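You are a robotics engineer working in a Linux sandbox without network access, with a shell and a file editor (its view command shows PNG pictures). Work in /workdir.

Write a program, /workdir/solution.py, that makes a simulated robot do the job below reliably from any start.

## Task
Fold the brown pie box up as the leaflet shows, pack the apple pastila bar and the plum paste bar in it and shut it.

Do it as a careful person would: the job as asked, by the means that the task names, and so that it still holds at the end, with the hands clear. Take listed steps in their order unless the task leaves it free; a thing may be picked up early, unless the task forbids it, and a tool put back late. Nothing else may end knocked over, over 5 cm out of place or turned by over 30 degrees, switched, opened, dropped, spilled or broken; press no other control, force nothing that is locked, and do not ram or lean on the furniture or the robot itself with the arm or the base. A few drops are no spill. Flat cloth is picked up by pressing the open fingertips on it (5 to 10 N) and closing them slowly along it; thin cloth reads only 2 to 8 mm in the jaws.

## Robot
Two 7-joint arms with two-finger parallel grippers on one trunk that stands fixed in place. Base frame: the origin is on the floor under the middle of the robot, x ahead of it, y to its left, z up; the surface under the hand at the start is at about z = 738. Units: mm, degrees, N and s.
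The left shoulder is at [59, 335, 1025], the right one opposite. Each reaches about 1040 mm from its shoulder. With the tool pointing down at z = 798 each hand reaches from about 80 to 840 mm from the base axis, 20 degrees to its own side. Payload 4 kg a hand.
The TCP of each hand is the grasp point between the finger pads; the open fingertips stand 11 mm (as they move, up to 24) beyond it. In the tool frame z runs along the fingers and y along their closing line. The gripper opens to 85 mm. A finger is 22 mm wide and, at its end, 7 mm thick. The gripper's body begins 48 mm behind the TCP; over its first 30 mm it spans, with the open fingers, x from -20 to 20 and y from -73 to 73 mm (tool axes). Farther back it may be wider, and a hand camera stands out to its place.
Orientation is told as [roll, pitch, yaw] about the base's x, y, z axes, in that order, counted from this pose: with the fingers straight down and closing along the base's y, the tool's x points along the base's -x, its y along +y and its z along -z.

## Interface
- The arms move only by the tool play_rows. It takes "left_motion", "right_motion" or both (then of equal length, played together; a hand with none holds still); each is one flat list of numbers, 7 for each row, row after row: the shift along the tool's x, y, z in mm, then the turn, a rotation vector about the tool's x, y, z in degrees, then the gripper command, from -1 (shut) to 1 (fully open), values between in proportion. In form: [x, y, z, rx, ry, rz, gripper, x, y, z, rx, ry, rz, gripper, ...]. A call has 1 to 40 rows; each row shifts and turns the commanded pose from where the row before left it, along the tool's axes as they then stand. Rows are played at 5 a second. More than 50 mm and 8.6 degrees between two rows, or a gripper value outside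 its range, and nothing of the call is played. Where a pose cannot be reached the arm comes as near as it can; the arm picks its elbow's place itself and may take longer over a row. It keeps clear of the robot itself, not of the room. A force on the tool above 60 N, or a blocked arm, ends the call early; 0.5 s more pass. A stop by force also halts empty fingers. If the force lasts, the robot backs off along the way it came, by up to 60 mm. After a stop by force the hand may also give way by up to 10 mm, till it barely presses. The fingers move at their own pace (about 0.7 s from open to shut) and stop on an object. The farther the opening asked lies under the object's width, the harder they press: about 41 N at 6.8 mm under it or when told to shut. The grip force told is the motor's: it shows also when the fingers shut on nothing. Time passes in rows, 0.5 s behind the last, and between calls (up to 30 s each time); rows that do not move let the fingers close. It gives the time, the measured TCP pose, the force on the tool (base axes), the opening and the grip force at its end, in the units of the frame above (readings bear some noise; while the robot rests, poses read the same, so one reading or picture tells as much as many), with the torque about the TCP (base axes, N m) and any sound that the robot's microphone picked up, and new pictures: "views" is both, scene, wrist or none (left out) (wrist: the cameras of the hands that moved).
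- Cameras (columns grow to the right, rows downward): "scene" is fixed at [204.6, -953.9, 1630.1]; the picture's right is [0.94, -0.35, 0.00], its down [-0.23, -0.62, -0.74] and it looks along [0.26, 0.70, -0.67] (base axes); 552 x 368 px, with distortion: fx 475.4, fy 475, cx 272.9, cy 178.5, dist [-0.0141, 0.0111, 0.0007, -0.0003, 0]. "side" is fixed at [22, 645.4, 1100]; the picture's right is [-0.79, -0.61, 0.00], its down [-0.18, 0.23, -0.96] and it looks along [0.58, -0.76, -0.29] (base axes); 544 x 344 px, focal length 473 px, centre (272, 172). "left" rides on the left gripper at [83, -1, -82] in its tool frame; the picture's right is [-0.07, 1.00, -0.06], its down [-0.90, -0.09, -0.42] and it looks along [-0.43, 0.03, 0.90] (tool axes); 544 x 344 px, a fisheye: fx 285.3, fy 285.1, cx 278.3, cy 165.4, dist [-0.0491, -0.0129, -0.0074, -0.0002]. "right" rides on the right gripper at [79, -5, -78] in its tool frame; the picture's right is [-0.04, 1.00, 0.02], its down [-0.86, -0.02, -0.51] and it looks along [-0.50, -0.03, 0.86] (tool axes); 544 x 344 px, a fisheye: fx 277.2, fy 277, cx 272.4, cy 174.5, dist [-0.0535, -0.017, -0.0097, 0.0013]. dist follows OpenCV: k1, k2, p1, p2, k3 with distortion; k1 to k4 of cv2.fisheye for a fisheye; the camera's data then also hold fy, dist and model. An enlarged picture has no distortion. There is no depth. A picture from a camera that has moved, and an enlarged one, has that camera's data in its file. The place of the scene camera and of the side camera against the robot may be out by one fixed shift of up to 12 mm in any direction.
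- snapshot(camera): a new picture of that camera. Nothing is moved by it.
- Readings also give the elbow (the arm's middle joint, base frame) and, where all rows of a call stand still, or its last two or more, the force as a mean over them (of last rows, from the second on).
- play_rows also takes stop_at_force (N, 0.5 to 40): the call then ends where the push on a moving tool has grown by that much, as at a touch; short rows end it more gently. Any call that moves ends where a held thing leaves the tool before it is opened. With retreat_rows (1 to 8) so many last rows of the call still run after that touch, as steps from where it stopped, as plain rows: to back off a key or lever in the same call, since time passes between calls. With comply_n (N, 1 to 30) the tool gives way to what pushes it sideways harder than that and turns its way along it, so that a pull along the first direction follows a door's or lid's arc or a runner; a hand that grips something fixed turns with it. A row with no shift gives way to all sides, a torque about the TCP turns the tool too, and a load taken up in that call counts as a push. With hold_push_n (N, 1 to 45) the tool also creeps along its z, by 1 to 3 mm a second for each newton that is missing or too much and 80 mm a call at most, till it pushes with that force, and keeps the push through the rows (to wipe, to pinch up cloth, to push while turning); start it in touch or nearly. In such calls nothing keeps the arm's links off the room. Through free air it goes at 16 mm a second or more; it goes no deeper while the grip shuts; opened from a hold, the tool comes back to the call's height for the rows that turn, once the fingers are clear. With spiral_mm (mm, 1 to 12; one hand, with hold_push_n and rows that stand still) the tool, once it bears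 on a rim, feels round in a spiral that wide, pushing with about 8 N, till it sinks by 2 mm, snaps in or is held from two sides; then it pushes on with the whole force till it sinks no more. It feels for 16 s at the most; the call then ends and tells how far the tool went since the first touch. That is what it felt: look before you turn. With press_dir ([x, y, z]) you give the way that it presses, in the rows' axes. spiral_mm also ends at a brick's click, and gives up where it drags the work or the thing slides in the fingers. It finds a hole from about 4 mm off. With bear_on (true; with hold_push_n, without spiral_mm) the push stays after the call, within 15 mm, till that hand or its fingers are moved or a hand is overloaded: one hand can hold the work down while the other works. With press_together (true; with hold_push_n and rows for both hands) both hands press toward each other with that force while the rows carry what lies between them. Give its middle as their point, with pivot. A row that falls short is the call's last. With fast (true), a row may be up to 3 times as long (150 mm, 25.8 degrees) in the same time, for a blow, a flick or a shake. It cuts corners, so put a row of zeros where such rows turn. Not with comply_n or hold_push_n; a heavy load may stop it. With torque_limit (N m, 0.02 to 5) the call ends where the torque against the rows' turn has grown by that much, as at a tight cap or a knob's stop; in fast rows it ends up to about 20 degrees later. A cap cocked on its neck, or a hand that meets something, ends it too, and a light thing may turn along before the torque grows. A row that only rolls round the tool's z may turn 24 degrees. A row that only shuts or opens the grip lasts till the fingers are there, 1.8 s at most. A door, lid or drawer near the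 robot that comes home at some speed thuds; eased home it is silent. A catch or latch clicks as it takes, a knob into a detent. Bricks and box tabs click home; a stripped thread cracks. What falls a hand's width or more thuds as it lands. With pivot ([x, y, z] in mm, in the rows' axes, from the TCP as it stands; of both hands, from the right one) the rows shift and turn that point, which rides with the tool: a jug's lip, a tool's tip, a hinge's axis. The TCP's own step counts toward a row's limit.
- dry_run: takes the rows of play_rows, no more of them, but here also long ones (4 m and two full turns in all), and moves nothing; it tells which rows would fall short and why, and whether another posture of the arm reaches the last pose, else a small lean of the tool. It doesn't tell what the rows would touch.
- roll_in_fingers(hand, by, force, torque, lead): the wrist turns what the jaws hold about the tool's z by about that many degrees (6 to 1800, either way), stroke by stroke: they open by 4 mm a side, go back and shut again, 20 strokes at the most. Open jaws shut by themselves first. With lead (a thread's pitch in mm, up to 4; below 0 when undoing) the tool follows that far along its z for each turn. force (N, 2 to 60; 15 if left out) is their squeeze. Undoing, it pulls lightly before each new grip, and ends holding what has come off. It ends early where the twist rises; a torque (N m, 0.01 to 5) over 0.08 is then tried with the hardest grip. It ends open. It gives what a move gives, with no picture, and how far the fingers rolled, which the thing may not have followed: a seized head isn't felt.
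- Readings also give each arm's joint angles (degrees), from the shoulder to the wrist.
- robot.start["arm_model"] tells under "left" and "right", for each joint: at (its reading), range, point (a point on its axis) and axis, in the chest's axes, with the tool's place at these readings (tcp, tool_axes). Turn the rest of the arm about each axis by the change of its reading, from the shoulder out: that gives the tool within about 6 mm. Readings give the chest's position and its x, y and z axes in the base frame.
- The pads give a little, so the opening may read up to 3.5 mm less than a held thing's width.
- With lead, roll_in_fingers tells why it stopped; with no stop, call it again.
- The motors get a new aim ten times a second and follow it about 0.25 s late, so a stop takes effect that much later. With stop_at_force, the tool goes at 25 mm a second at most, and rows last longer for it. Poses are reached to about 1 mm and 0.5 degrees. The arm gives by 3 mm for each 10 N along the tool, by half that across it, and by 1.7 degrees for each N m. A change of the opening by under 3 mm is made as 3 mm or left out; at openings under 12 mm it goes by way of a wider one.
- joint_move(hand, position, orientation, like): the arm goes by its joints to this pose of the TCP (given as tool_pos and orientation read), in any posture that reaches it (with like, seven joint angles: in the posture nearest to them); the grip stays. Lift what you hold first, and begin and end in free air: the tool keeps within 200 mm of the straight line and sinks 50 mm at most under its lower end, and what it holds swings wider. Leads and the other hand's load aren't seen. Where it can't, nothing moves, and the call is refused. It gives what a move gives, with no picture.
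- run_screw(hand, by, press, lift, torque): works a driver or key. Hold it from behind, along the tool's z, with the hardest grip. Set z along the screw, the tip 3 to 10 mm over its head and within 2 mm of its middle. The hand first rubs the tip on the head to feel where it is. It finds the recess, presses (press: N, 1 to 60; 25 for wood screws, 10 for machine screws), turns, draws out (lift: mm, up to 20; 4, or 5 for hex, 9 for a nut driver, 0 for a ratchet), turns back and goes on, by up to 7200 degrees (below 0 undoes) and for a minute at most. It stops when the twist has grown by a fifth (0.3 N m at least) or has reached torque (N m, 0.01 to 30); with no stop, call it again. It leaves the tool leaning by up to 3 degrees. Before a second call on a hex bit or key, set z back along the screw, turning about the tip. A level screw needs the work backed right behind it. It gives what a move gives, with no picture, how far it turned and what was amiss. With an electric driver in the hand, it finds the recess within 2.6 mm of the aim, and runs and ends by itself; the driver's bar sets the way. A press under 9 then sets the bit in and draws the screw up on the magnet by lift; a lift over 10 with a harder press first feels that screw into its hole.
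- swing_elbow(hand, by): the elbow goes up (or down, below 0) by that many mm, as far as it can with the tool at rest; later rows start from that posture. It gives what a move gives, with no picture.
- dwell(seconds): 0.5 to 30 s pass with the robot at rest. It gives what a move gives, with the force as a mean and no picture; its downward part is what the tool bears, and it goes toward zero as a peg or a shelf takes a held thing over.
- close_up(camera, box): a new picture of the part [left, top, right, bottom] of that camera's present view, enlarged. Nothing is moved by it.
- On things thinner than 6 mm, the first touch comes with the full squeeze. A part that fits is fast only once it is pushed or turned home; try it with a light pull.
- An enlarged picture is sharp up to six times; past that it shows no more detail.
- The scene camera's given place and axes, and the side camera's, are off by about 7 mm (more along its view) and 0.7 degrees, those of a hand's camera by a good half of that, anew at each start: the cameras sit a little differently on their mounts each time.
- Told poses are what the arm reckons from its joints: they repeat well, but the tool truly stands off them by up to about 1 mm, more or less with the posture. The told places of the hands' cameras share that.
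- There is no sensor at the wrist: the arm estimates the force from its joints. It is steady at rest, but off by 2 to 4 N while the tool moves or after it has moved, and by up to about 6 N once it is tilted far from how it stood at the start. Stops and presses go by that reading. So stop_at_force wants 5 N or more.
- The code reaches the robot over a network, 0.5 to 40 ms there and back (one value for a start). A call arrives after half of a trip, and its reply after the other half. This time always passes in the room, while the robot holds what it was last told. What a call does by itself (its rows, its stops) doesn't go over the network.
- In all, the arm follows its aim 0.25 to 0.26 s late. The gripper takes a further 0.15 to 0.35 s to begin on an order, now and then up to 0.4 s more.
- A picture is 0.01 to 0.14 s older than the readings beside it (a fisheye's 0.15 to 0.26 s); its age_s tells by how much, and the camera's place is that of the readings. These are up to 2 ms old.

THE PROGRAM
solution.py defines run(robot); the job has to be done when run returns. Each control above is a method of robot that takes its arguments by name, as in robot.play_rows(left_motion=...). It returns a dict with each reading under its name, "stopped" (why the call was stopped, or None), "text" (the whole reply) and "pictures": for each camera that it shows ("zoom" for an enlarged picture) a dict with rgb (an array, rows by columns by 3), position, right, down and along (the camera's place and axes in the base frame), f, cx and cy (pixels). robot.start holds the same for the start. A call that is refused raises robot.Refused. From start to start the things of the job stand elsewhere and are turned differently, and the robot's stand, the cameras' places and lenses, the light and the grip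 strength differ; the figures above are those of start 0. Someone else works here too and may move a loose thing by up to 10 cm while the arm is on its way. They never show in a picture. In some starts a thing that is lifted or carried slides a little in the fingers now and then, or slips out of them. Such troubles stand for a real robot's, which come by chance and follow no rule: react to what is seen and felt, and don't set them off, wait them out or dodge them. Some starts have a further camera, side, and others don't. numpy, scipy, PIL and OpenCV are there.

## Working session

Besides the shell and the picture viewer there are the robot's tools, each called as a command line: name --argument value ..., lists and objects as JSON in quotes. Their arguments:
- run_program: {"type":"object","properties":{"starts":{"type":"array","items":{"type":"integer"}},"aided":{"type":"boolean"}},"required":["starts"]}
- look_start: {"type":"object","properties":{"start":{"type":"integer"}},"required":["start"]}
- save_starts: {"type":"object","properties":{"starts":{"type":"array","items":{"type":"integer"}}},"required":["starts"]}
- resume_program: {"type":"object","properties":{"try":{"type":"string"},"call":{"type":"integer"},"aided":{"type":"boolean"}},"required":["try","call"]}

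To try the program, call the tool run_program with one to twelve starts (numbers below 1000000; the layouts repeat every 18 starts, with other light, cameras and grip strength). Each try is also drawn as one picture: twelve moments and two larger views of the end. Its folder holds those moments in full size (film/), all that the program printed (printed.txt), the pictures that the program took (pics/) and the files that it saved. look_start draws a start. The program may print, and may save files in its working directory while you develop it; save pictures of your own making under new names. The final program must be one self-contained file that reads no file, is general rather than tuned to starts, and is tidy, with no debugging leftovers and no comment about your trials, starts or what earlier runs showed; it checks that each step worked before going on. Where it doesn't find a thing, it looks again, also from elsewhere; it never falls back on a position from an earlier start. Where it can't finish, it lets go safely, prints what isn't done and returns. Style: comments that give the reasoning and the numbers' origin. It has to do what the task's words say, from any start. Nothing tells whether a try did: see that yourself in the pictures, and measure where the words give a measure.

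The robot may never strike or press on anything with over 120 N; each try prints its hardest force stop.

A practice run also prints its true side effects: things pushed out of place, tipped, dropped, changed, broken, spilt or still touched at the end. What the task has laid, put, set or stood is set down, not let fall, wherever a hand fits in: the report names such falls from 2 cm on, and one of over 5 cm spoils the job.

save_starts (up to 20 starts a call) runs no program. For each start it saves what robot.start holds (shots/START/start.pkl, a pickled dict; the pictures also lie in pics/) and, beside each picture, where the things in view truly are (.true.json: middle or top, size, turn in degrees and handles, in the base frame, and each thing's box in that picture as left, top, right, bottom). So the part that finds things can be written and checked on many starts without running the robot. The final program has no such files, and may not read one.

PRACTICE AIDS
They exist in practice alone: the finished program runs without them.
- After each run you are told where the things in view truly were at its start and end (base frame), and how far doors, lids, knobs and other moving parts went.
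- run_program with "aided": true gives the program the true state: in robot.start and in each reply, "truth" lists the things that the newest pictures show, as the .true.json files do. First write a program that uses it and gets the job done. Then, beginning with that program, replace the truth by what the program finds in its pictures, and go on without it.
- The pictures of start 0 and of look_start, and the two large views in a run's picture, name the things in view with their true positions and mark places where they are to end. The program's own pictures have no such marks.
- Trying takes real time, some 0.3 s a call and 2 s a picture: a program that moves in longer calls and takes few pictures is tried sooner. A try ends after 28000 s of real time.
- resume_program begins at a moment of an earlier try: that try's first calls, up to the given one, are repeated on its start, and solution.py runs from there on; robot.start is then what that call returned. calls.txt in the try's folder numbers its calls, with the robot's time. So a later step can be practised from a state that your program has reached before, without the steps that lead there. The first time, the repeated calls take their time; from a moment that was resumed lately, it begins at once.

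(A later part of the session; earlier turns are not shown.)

run_program --starts '[9,0,5]' --aided true

```text
start 9: the program ran to its end; ended at 662 s after 224 calls; force stops 0; side effects: none; picture: runs/051_start9/film.png
truly, at the start (base frame, mm): brown pie box middle [623.0, -236.0, 747.0], turned 172.0 degrees; apple pastila bar middle [591.0, 150.0, 764.0], turned 125.0 degrees; brown pie box inside top [623.0, -237.0, 748.0], turned 172.0 degrees; plum paste bar middle [558.0, 79.0, 764.0], turned -57.0 degrees; brown pie box right back ear middle [505.0, -315.0, 747.0], turned to 0.0 degrees (shut 90.0, open 0.0); brown pie box right lid wing middle [502.0, -410.0, 747.0], turned to 0.0 degrees (shut 90.0, open 0.0); brown pie box back wall middle [610.0, -331.0, 747.0], turned to -0.0 degrees (shut 90.0, open 0.0); brown pie box lid middle [597.0, -421.0, 747.0], turned to 0.0 degrees (shut 90.0, open 0.0); brown pie box right side middle [519.0, -221.0, 747.0], turned to -0.0 degrees (shut 90.0, open 0.0); brown pie box lid flap middle [585.0, -506.0, 747.0], turned to 0.0 degrees (shut 90.0, open 0.0); brown pie box left back ear middle [714.0, -345.0, 747.0], turned to 0.0 degrees (shut 90.0, open 0.0); brown pie box left lid wing middle [691.0, -437.0, 747.0], turned to 0.0 degrees (shut 90.0, open 0.0); brown pie box right front ear middle [533.0, -122.0, 747.0], turned to -0.0 degrees (shut 90.0, open 0.0); brown pie box left side middle [728.0, -251.0, 747.0], turned to -0.0 degrees (shut 90.0, open 0.0); brown pie box front wall middle [637.0, -141.0, 747.0], turned to -0.0 degrees (shut 90.0, open 0.0); brown pie box wall top middle [641.0, -113.0, 747.0], turned to -0.0 degrees (shut 90.0, open 0.0)
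truly, at the end (base frame, mm): brown pie box middle [565.0, -125.0, 747.0], turned 170.0 degrees; apple pastila bar middle [578.0, -94.0, 759.0], turned 162.0 degrees; brown pie box inside top [564.0, -126.0, 748.0], turned 170.0 degrees; plum paste bar middle [568.0, -143.0, 759.0], turned -11.0 degrees; brown pie box lid flap middle [546.0, -236.0, 923.0], turned to 59.4 degrees (shut 90.0, open 0.0); brown pie box right lid wing middle [452.0, -221.0, 848.0], turned to 15.7 degrees (shut 90.0, open 0.0); brown pie box lid middle [545.0, -241.0, 844.0], turned to 40.4 degrees (shut 90.0, open 0.0); brown pie box left lid wing middle [639.0, -253.0, 848.0], turned to 16.3 degrees (shut 90.0, open 0.0); orange t-shirt middle [645.0, -697.0, 777.0], its own corners (two of the hem, then the upper outer ends) [[652.0, -776.0, 747.0], [641.0, -704.0, 746.0], [742.0, -645.0, 746.0], [570.0, -754.0, 746.0]], the middle of its top edge [665.0, -613.0, 750.0], 21% lying open; brown pie box back wall middle [549.0, -214.0, 763.0], turned to 41.1 degrees (shut 90.0, open 0.0); brown pie box right back ear middle [498.0, -184.0, 771.0], turned to 87.1 degrees (shut 90.0, open 0.0); sweets board middle [577.0, 118.0, 751.0], turned 48.0 degrees; brown pie box left back ear middle [607.0, -203.0, 771.0], turned to 87.0 degrees (shut 90.0, open 0.0)
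truly, parts that move: brown pie box right back ear turns from 90 (shut) to 0 (open) degrees: 0 at the start, -78.9 to 150 on the way, 87.1 at the end; brown pie box right lid wing turns from 90 (shut) to 0 (open) degrees: 0 at the start, -6.8 to 138.1 on the way, 15.7 at the end; brown pie box back wall turns from 90 (shut) to 0 (open) degrees: -0 at the start, -1.2 to 91.3 on the way, 41.1 at the end; brown pie box lid turns from 90 (shut) to 0 (open) degrees: 0 at the start, -2.4 to 83.7 on the way, 40.4 at the end; brown pie box right side turns from 90 (shut) to 0 (open) degrees: -0 at the start, -0 to 161.2 on the way, 88.6 at the end; brown pie box lid flap turns from 90 (shut) to 0 (open) degrees: 0 at the start, -1.4 to 139 on the way, 59.4 at the end; brown pie box left back ear turns from 90 (shut) to 0 (open) degrees: 0 at the start, -76.6 to 149.9 on the way, 87 at the end; brown pie box left lid wing turns from 90 (shut) to 0 (open) degrees: 0 at the start, -6.9 to 142.5 on the way, 16.3 at the end
WLH[163 144 48]; @[548 -217 -11]; ns87 fs86 nfe-39 ffe-36 nbe-39 fbe-36; nfe87 ffe87 nbe87 fbe87; fw31 wt32 iw4; fs90 fw90 wt70 iw110; wt95 iw86; @[554 -169 -12]; bw33 nw56 fwg56 flap54; bw-0 nw70 fwg74; bw43 lid7; wt79 iw100 lid40 nw16 fwg16 flap59; DONE

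start 0: the program ran to its end; ended at 69 s after 18 calls; force stops 0; side effects: none; picture: runs/051_start0/film.png
truly, at the start (base frame, mm): brown pie box middle [591.0, -141.0, 740.0], turned 132.0 degrees; apple pastila bar middle [536.0, 229.0, 757.0], turned 19.0 degrees; brown pie box inside top [590.0, -142.0, 741.0], turned 132.0 degrees; plum paste bar middle [516.0, 316.0, 757.0], turned 11.0 degrees; brown pie box back wall middle [514.0, -210.0, 740.0], turned to -0.0 degrees (shut 90.0, open 0.0); brown pie box right back ear middle [449.0, -138.0, 740.0], turned to 0.0 degrees (shut 90.0, open 0.0); brown pie box right side middle [525.0, -68.0, 740.0], turned to -0.0 degrees (shut 90.0, open 0.0); brown pie box lid middle [442.0, -277.0, 740.0], turned to 0.0 degrees (shut 90.0, open 0.0); brown pie box left back ear middle [581.0, -282.0, 740.0], turned to 0.0 degrees (shut 90.0, open 0.0); brown pie box right lid wing middle [381.0, -215.0, 740.0], turned to 0.0 degrees (shut 90.0, open 0.0); brown pie box left side middle [657.0, -213.0, 740.0], turned to -0.0 degrees (shut 90.0, open 0.0); brown pie box left lid wing middle [498.0, -343.0, 740.0], turned to 0.0 degrees (shut 90.0, open 0.0); brown pie box front wall middle [667.0, -71.0, 740.0], turned to -0.0 degrees (shut 90.0, open 0.0); brown pie box right front ear middle [600.0, 0.0, 740.0], turned to -0.0 degrees (shut 90.0, open 0.0); brown pie box wall top middle [689.0, -51.0, 740.0], turned to -0.0 degrees (shut 90.0, open 0.0); brown pie box lid flap middle [373.0, -340.0, 740.0], turned to 0.0 degrees (shut 90.0, open 0.0)
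truly, at the end (base frame, mm): brown pie box middle [591.0, -141.0, 740.0], turned 132.0 degrees; apple pastila bar middle [536.0, 229.0, 757.0], turned 19.0 degrees; brown pie box inside top [590.0, -142.0, 741.0], turned 132.0 degrees; plum paste bar middle [516.0, 316.0, 757.0], turned 11.0 degrees; brown pie box lid middle [442.0, -277.0, 740.0], turned to -0.0 degrees (shut 90.0, open 0.0); brown pie box back wall middle [514.0, -210.0, 740.0], turned to 0.0 degrees (shut 90.0, open 0.0); brown pie box left lid wing middle [498.0, -343.0, 740.0], turned to 0.0 degrees (shut 90.0, open 0.0); brown pie box right lid wing middle [381.0, -215.0, 740.0], turned to 0.0 degrees (shut 90.0, open 0.0); brown pie box left back ear middle [581.0, -282.0, 740.0], turned to 0.0 degrees (shut 90.0, open 0.0); brown pie box right back ear middle [449.0, -138.0, 740.0], turned to 0.0 degrees (shut 90.0, open 0.0); brown pie box lid flap middle [373.0, -340.0, 740.0], turned to -0.0 degrees (shut 90.0, open 0.0); brown pie box inner wall middle [710.0, -31.0, 740.0], turned to -0.0 degrees (shut 90.0, open 0.0); brown pie box wall top middle [689.0, -51.0, 740.0], turned to -0.0 degrees (shut 90.0, open 0.0); brown pie box right front ear middle [600.0, 0.0, 740.0], turned to 0.0 degrees (shut 90.0, open 0.0); brown pie box front wall middle [667.0, -71.0, 740.0], turned to 0.0 degrees (shut 90.0, open 0.0); brown pie box left side middle [657.0, -213.0, 740.0], turned to 0.0 degrees (shut 90.0, open 0.0)
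truly, parts that move: brown pie box back wall turns from 90 (shut) to 0 (open) degrees: -0 at the start, -0 to -0 on the way, 0 at the end; brown pie box right back ear turns from 90 (shut) to 0 (open) degrees: 0 at the start, 0 to 0 on the way, 0 at the end; brown pie box right side turns from 90 (shut) to 0 (open) degrees: -0 at the start, -0 to -0 on the way, 0 at the end; brown pie box lid turns from 90 (shut) to 0 (open) degrees: 0 at the start, 0 to 0 on the way, -0 at the end; brown pie box left back ear turns from 90 (shut) to 0 (open) degrees: 0 at the start, 0 to 0 on the way, 0 at the end; brown pie box right lid wing turns from 90 (shut) to 0 (open) degrees: 0 at the start, 0 to 0 on the way, 0 at the end; brown pie box left side turns from 90 (shut) to 0 (open) degrees: -0 at the start, -0 to -0 on the way, 0 at the end; brown pie box left lid wing turns from 90 (shut) to 0 (open) degrees: 0 at the start, 0 to 0 on the way, 0 at the end
WLH[143 155 52]; FAILED place_blank call 18: an arm can't take a pose: left hand out of reach, approached as far as the arm can: row 15 (row 15: joint 4 at its end (1 is at the shoulder); short by 33.0 mm and 3.0 degrees)

start 5: the program ran to its end; ended at 161 s after 45 calls; force stops 0; side effects: pie box is still touched; picture: runs/051_start5/film.png
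truly, at the start (base frame, mm): brown pie box middle [588.0, 8.0, 742.0], turned -131.0 degrees; apple pastila bar middle [655.0, 350.0, 760.0], turned -167.0 degrees; brown pie box inside top [589.0, 7.0, 743.0], turned -131.0 degrees; plum paste bar middle [593.0, 422.0, 760.0], turned 43.0 degrees; sweets board middle [626.0, 372.0, 747.0], turned -47.0 degrees; brown pie box right front ear middle [440.0, -10.0, 742.0], turned to -0.0 degrees (shut 90.0, open 0.0); brown pie box right side middle [515.0, -76.0, 742.0], turned to -0.0 degrees (shut 90.0, open 0.0); brown pie box wall top middle [491.0, 93.0, 742.0], turned to -0.0 degrees (shut 90.0, open 0.0); brown pie box inner wall middle [468.0, 113.0, 742.0], turned to 0.0 degrees (shut 90.0, open 0.0); brown pie box front wall middle [514.0, 73.0, 742.0], turned to -0.0 degrees (shut 90.0, open 0.0); brown pie box left front ear middle [586.0, 158.0, 742.0], turned to -0.0 degrees (shut 90.0, open 0.0); brown pie box right back ear middle [589.0, -140.0, 742.0], turned to 0.0 degrees (shut 90.0, open 0.0); brown pie box back wall middle [663.0, -57.0, 742.0], turned to -0.0 degrees (shut 90.0, open 0.0)
truly, at the end (base frame, mm): brown pie box middle [604.0, -135.0, 742.0], turned -158.0 degrees; apple pastila bar middle [655.0, 350.0, 760.0], turned -167.0 degrees; brown pie box inside top [605.0, -137.0, 743.0], turned -158.0 degrees; plum paste bar middle [593.0, 422.0, 760.0], turned 43.0 degrees; brown pie box front wall middle [567.0, -44.0, 742.0], turned to 0.0 degrees (shut 90.0, open 0.0); brown pie box wall top middle [556.0, -15.0, 742.0], turned to -0.0 degrees (shut 90.0, open 0.0); brown pie box right side middle [525.0, -167.0, 769.0], turned to 88.1 degrees (shut 90.0, open 0.0);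 brown pie box inner wall middle [544.0, 13.0, 742.0], turned to 0.0 degrees (shut 90.0, open 0.0); brown pie box right front ear middle [471.0, -89.0, 768.0], turned to -39.8 degrees (shut 90.0, open 0.0); brown pie box left front ear middle [670.0, 0.0, 742.0], turned to 0.0 degrees (shut 90.0, open 0.0); brown pie box left side middle [707.0, -93.0, 742.0], turned to 0.0 degrees (shut 90.0, open 0.0); brown pie box left back ear middle [744.0, -184.0, 742.0], turned to 0.0 degrees (shut 90.0, open 0.0); brown pie box back wall middle [641.0, -227.0, 742.0], turned to 0.0 degrees (shut 90.0, open 0.0); brown pie box right back ear middle [542.0, -258.0, 768.0], turned to -39.8 degrees (shut 90.0, open 0.0); brown pie box left lid wing middle [771.0, -279.0, 742.0], turned to 0.0 degrees (shut 90.0, open 0.0); brown pie box lid middle [677.0, -313.0, 742.0], turned to -0.0 degrees (shut 90.0, open 0.0)
truly, parts that move: brown pie box right front ear turns from 90 (shut) to 0 (open) degrees: -0 at the start, -78.9 to -0 on the way, -39.8 at the end; brown pie box right side turns from 90 (shut) to 0 (open) degrees: -0 at the start, -0 to 161.6 on the way, 88.1 at the end; brown pie box wall top turns from 90 (shut) to 0 (open) degrees: -0 at the start, -0 to -0 on the way, -0 at the end; brown pie box inner wall turns from 90 (shut) to 0 (open) degrees: 0 at the start, 0 to 0.1 on the way, 0 at the end; brown pie box front wall turns from 90 (shut) to 0 (open) degrees: -0 at the start, -0 to -0 on the way, 0 at the end; brown pie box left front ear turns from 90 (shut) to 0 (open) degrees: -0 at the start, -0 to -0 on the way, 0 at the end; brown pie box right back ear turns from 90 (shut) to 0 (open) degrees: 0 at the start, -78.9 to 0 on the way, -39.8 at the end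; brown pie box back wall turns from 90 (shut) to 0 (open) degrees: -0 at the start, -0 to -0 on the way, 0 at the end
WLH[168 143 54]; @[605 -135 22]; FAILED fold_sides call 45: an arm can't take a pose: right hand out of reach, approached as far as the arm can: row 12 (row 12: joint 4 at its end (1 is at the shoulder); short by 14.0 mm and 5.0 degrees)
```

```bash
cd /workdir && wc -l src/* && cat src/a_base.py
```

```text
  262 src/a_base.py
  371 src/b_vision.py
  636 src/c_job.py
 1269 total
"""Folds the pie box as its leaflet shows, packs the two bars in it and shuts it.

Positions are given in the box's frame unless said otherwise: the origin lies on the table
under the middle of the box's floor, X runs across the blank away from the robot, Y along it
toward the front wall (the robot's left), and Z up. Units are mm, degrees, N and s.

The card springs back: a crease held at an angle a for a few seconds stays at about
0.64 (a - 11). Whatever has to stand square by itself is therefore folded to 150 or more.
"""
import re

import cv2
import numpy as np
from scipy import ndimage
from scipy.optimize import least_squares
from scipy.spatial.transform import Rotation

HANDS = ("left", "right")
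SIGN = {"left": 1, "right": -1}
SHOULDER = {hand: np.array([59.0, 335.0 * SIGN[hand], 1025.0]) for hand in HANDS}
WRIST = 309  # from the TCP back to the wrist's centre, by the arm model
DOWN = np.diag([-1.0, 1.0, -1.0])  # the tool's axes at orientation [0, 0, 0]


class Unfinished(Exception):
    """A step could not be done; the text says why."""


# ---------------------------------------------------------------------------- geometry

def vec(*values):
    return np.array(values, float)


def sin(degrees):
    return np.sin(np.radians(degrees))


def cos(degrees):
    return np.cos(np.radians(degrees))


def turn(axis, degrees):
    return Rotation.from_rotvec(np.radians(degrees) * np.asarray(axis, float)).as_matrix()


def about_x(degrees):
    return turn((1, 0, 0), degrees)


def about_z(degrees):
    return turn((0, 0, 1), degrees)


def steps(first, last, count):
    """Even steps that leave out the first value and end on the last."""
    return np.linspace(first, last, count + 1)[1:]


def tool(yaw, lean_x=0, lean_y=0):
    """Axes of a tool that points down, its body leaning toward +X and +Y by these angles.

    At yaw 90 and 270 the jaws close along X, with the camera on the -Y and the +Y side;
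    at yaw 180 they close along Y, with the camera on the +X side.
    """
    return turn((-lean_y, lean_x, 0), 1) @ about_z(yaw) @ DOWN


def tip_reach(opening):
    """How far the fingertips stand beyond the TCP: they swing on links 57.5 mm long."""
    return np.sqrt(57.5 ** 2 - (opening / 2 - 5.5) ** 2) - 33


def tip(point, axes, opening, offset=(0, 0)):
    """The waypoint (TCP, axes, opening) that brings a spot of the fingertips to a point.

    The spot lies at `offset` along the tool's x and y from the middle between the tips.
    """
    return vec(*point) - axes @ vec(*offset, tip_reach(opening)), axes, opening


class Frame:
    """A place on the table: an origin in the base frame and a turn about the vertical."""

    def __init__(self, x=0.0, y=0.0, z=0.0, yaw=0.0):
        self.origin, self.yaw, self.axes = vec(x, y, z), float(yaw), about_z(yaw)

    def to_base(self, points):
        return np.asarray(points, float) @ self.axes.T + self.origin

    def from_base(self, points):
        return (np.asarray(points, float) - self.origin) @ self.axes

    def moved(self, x=0.0, y=0.0, yaw=0.0, z=0.0):
        """This frame shifted along its own axes and then turned."""
        return Frame(*self.to_base((x, y, z)), self.yaw + yaw)

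    def near(self, other, distance, angle):
        return (np.linalg.norm(self.origin - other.origin) < distance
                and abs(self.yaw - other.yaw) < angle)


# ---------------------------------------------------------------------------- the arms

class Arms:
    """Plays waypoints given in `frame`, and keeps track of the poses last commanded."""

    def __init__(self, robot):
        self.robot, self.reply, self.frame = robot, robot.start, Frame()
        self.aim = {hand: self._read(hand) for hand in HANDS}
        self.opening = {hand: min(85.0, self.width(hand)) for hand in HANDS}
        self.bearing = set()  # the hands that hold the card down
        self.heard = ""

    def _read(self, hand):
        angles = self.reply[hand + "_orientation"]
        return (vec(*self.reply[hand + "_tool_pos"]),
                Rotation.from_euler("xyz", angles, degrees=True).as_matrix() @ DOWN)

    def _local(self, hand, pose):
        return self.frame.from_base(pose[0]), self.frame.axes.T @ pose[1], self.opening[hand]

    def commanded(self, hand):
        return self._local(hand, self.aim[hand])

    def measured(self, hand):
        return self._local(hand, self._read(hand))

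    def shifted(self, hand, shift=(0, 0, 0), opening=None):
        position, axes, now = self.commanded(hand)
        return position + vec(*shift), axes, now if opening is None else opening

    def tip_at(self, hand, offset=(0, 0)):
        position, axes, _ = self.measured(hand)
        return position + axes @ vec(*offset, tip_reach(self.width(hand)))

    def width(self, hand):
        return self.reply[hand + "_gripper_width"]

    def grip(self, hand):
        return self.reply[hand + "_grip_force"]

    def force(self, hand):
        return self.frame.axes.T @ vec(*self.reply[hand + "_force"])

    def play(self, paths, **options):
        """Plays one row for each waypoint; says whether the rows ran to their end."""
        count = max(map(len, paths.values()))
        paths = {hand: path + path[-1:] * (count - len(path)) for hand, path in paths.items()}
        done = 0
        while done < count:
            motions = {}
            for hand, path in paths.items():
                rows = []
                for position, axes, opening in path[done:done + 40]:
                    before, was = self.aim[hand]
                    self.aim[hand] = self.frame.to_base(position), self.frame.axes @ axes
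                    self.opening[hand] = opening
                    rotation = Rotation.from_matrix(was.T @ self.aim[hand][1])
                    rows += [*(was.T @ (self.aim[hand][0] - before)),
                             *rotation.as_rotvec(degrees=True), opening / 42.5 - 1]
                motions[hand + "_motion"] = [float(value) for value in rows]
            self.reply = self.robot.play_rows(**motions, **options)
            text = self.reply["text"]
            self.heard += " ".join(re.findall(r"heard: (.*)", text))
            fell_short = re.search(r".*(out of reach|short by|would meet).*", text)
            if self.reply["stopped"] or fell_short:
                # The robot then commands the poses at which the hands stand.
                self.aim = {hand: self._read(hand) for hand in HANDS}
            if fell_short:
                raise Unfinished("an arm can't take a pose: " + fell_short[0])
            if not self.reply["stopped"]:
                done += 40
            elif "held thing left" in text:
                # Card that slides between the pads sets this off too. The steps judge their
                # grips by the jaws' readings, so the rows go on.
                done += max(1, int(re.search(r"stopped in row (\d+)", text)[1]) - 1)
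            else:
                return False
        return True

    def route(self, hand, waypoints, step, twist=8):
        """Rows along straight lines through the waypoints, `step` mm and `twist` degrees apart."""
        path, (start, was, _) = [], self.commanded(hand)
        for position, axes, opening in waypoints:
            rotation = Rotation.from_matrix(was.T @ axes).as_rotvec(degrees=True)
            count = np.ceil(max(1, np.linalg.norm(position - start) / step,
                                np.linalg.norm(rotation) / twist))
            path += [(start + (position - start) * k, was @ turn(rotation, k), opening)
                     for k in steps(0, 1, int(count))]
            start, was = position, axes
        return path

    def follow(self, paths, **options):
        if not self.play(paths, **options):
            raise Unfinished("a hand was stopped: " + str(self.reply["stopped"]))

    def stroke(self, hand, *waypoints, step=6, rest=0, **options):
        """A move in touch with something, with `rest` still rows at its end."""
        path = self.route(hand, waypoints, step)
        self.follow({hand: path + path[-1:] * rest}, **options)

    def move(self, hand, *waypoints, step=35, **options):
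        """A move that ends in free air.

        Where the hand comes to rest is then taken for the commanded pose, which cancels the
        arm's sag and whatever a press has crept.
        """
        self.stroke(hand, *waypoints, step=step, rest=2, **options)
        self.aim[hand] = self._read(hand)

    def jaws(self, hand, opening):
        """Sets the jaws and gives the width at which they stop."""
        self.follow({hand: [self.shifted(hand, opening=opening)] * 4})
        return self.width(hand)

    def unwind(self, hand, waypoint):
        """Goes by the joints to a posture with the elbow up and the wrist's roll in mid range."""
        position, axes = self.frame.to_base(waypoint[0]), self.frame.axes @ waypoint[1]
        angles = Rotation.from_matrix(axes @ DOWN).as_euler("xyz", degrees=True)
        out = position - SHOULDER[hand]
        bearing = np.degrees(np.arctan2(out[1], out[0]))
        roll = (angles[2] - bearing) % 360 - 180
        like = vec(-SIGN[hand] * bearing, 45, 0, 70, 0, 60, -SIGN[hand] * roll)
        self.reply = self.robot.joint_move(hand=hand, position=position.tolist(),
                                           orientation=angles.tolist(), like=like.tolist())
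        self.aim[hand] = self._read(hand)

    def within_reach(self, hand, waypoint):
        """The waypoint, drawn level toward the shoulder till the arm is short of full stretch."""
        position, axes, opening = waypoint
        out = position - WRIST * axes[:, 2] - self.frame.from_base(SHOULDER[hand])
        spare = np.sqrt(690 ** 2 - out[2] ** 2) / np.hypot(*out[:2])  # the links add up to 735
        return position - vec(*out[:2], 0) * max(0, 1 - spare), axes, opening

    def feel(self, hand, depth):
        """Lowers the hand till it touches, and gives the height of its fingertips there."""
        if self.play({hand: self.route(hand, [self.shifted(hand, (0, 0, -depth))], 2)},
                     stop_at_force=7):
            raise Unfinished("the table isn't where the pictures show it")
        # A stop gives way a little, so the tips are laid on again before the height is read.
        self.stroke(hand, self.shifted(hand, (0, 0, -3)), step=1.5, rest=2)
        return self.tip_at(hand)[2]

    def press(self, hand, force, rows, **options):
        """Pushes straight down, giving way sideways so that the bending arm drags nothing."""
        waypoint = self.commanded(hand)
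        self.follow({hand: [waypoint] * rows}, hold_push_n=force, comply_n=2,
                    press_dir=(-waypoint[1][2]).tolist(), **options)

    def hold(self, hand, spot, axes):
        """Pins the card to the table. With 40 N the table's friction bears 12 N sideways."""
        self.move(hand, tip((*spot, 75), axes, 0))
        self.stroke(hand, tip((*spot, 14), axes, 0), tip((*spot, 9), axes, 0), step=25)
        self.press(hand, 40, 16, bear_on=True)
        self.bearing.add(hand)

    def release(self, hand, lift=75):
        """Eases a push off before lifting, so that the card isn't flicked away."""
        self.bearing.discard(hand)
        self.press(hand, 1, 14)
        self.move(hand, self.shifted(hand, (0, 0, 6)), self.shifted(hand, (0, 0, lift)))
```

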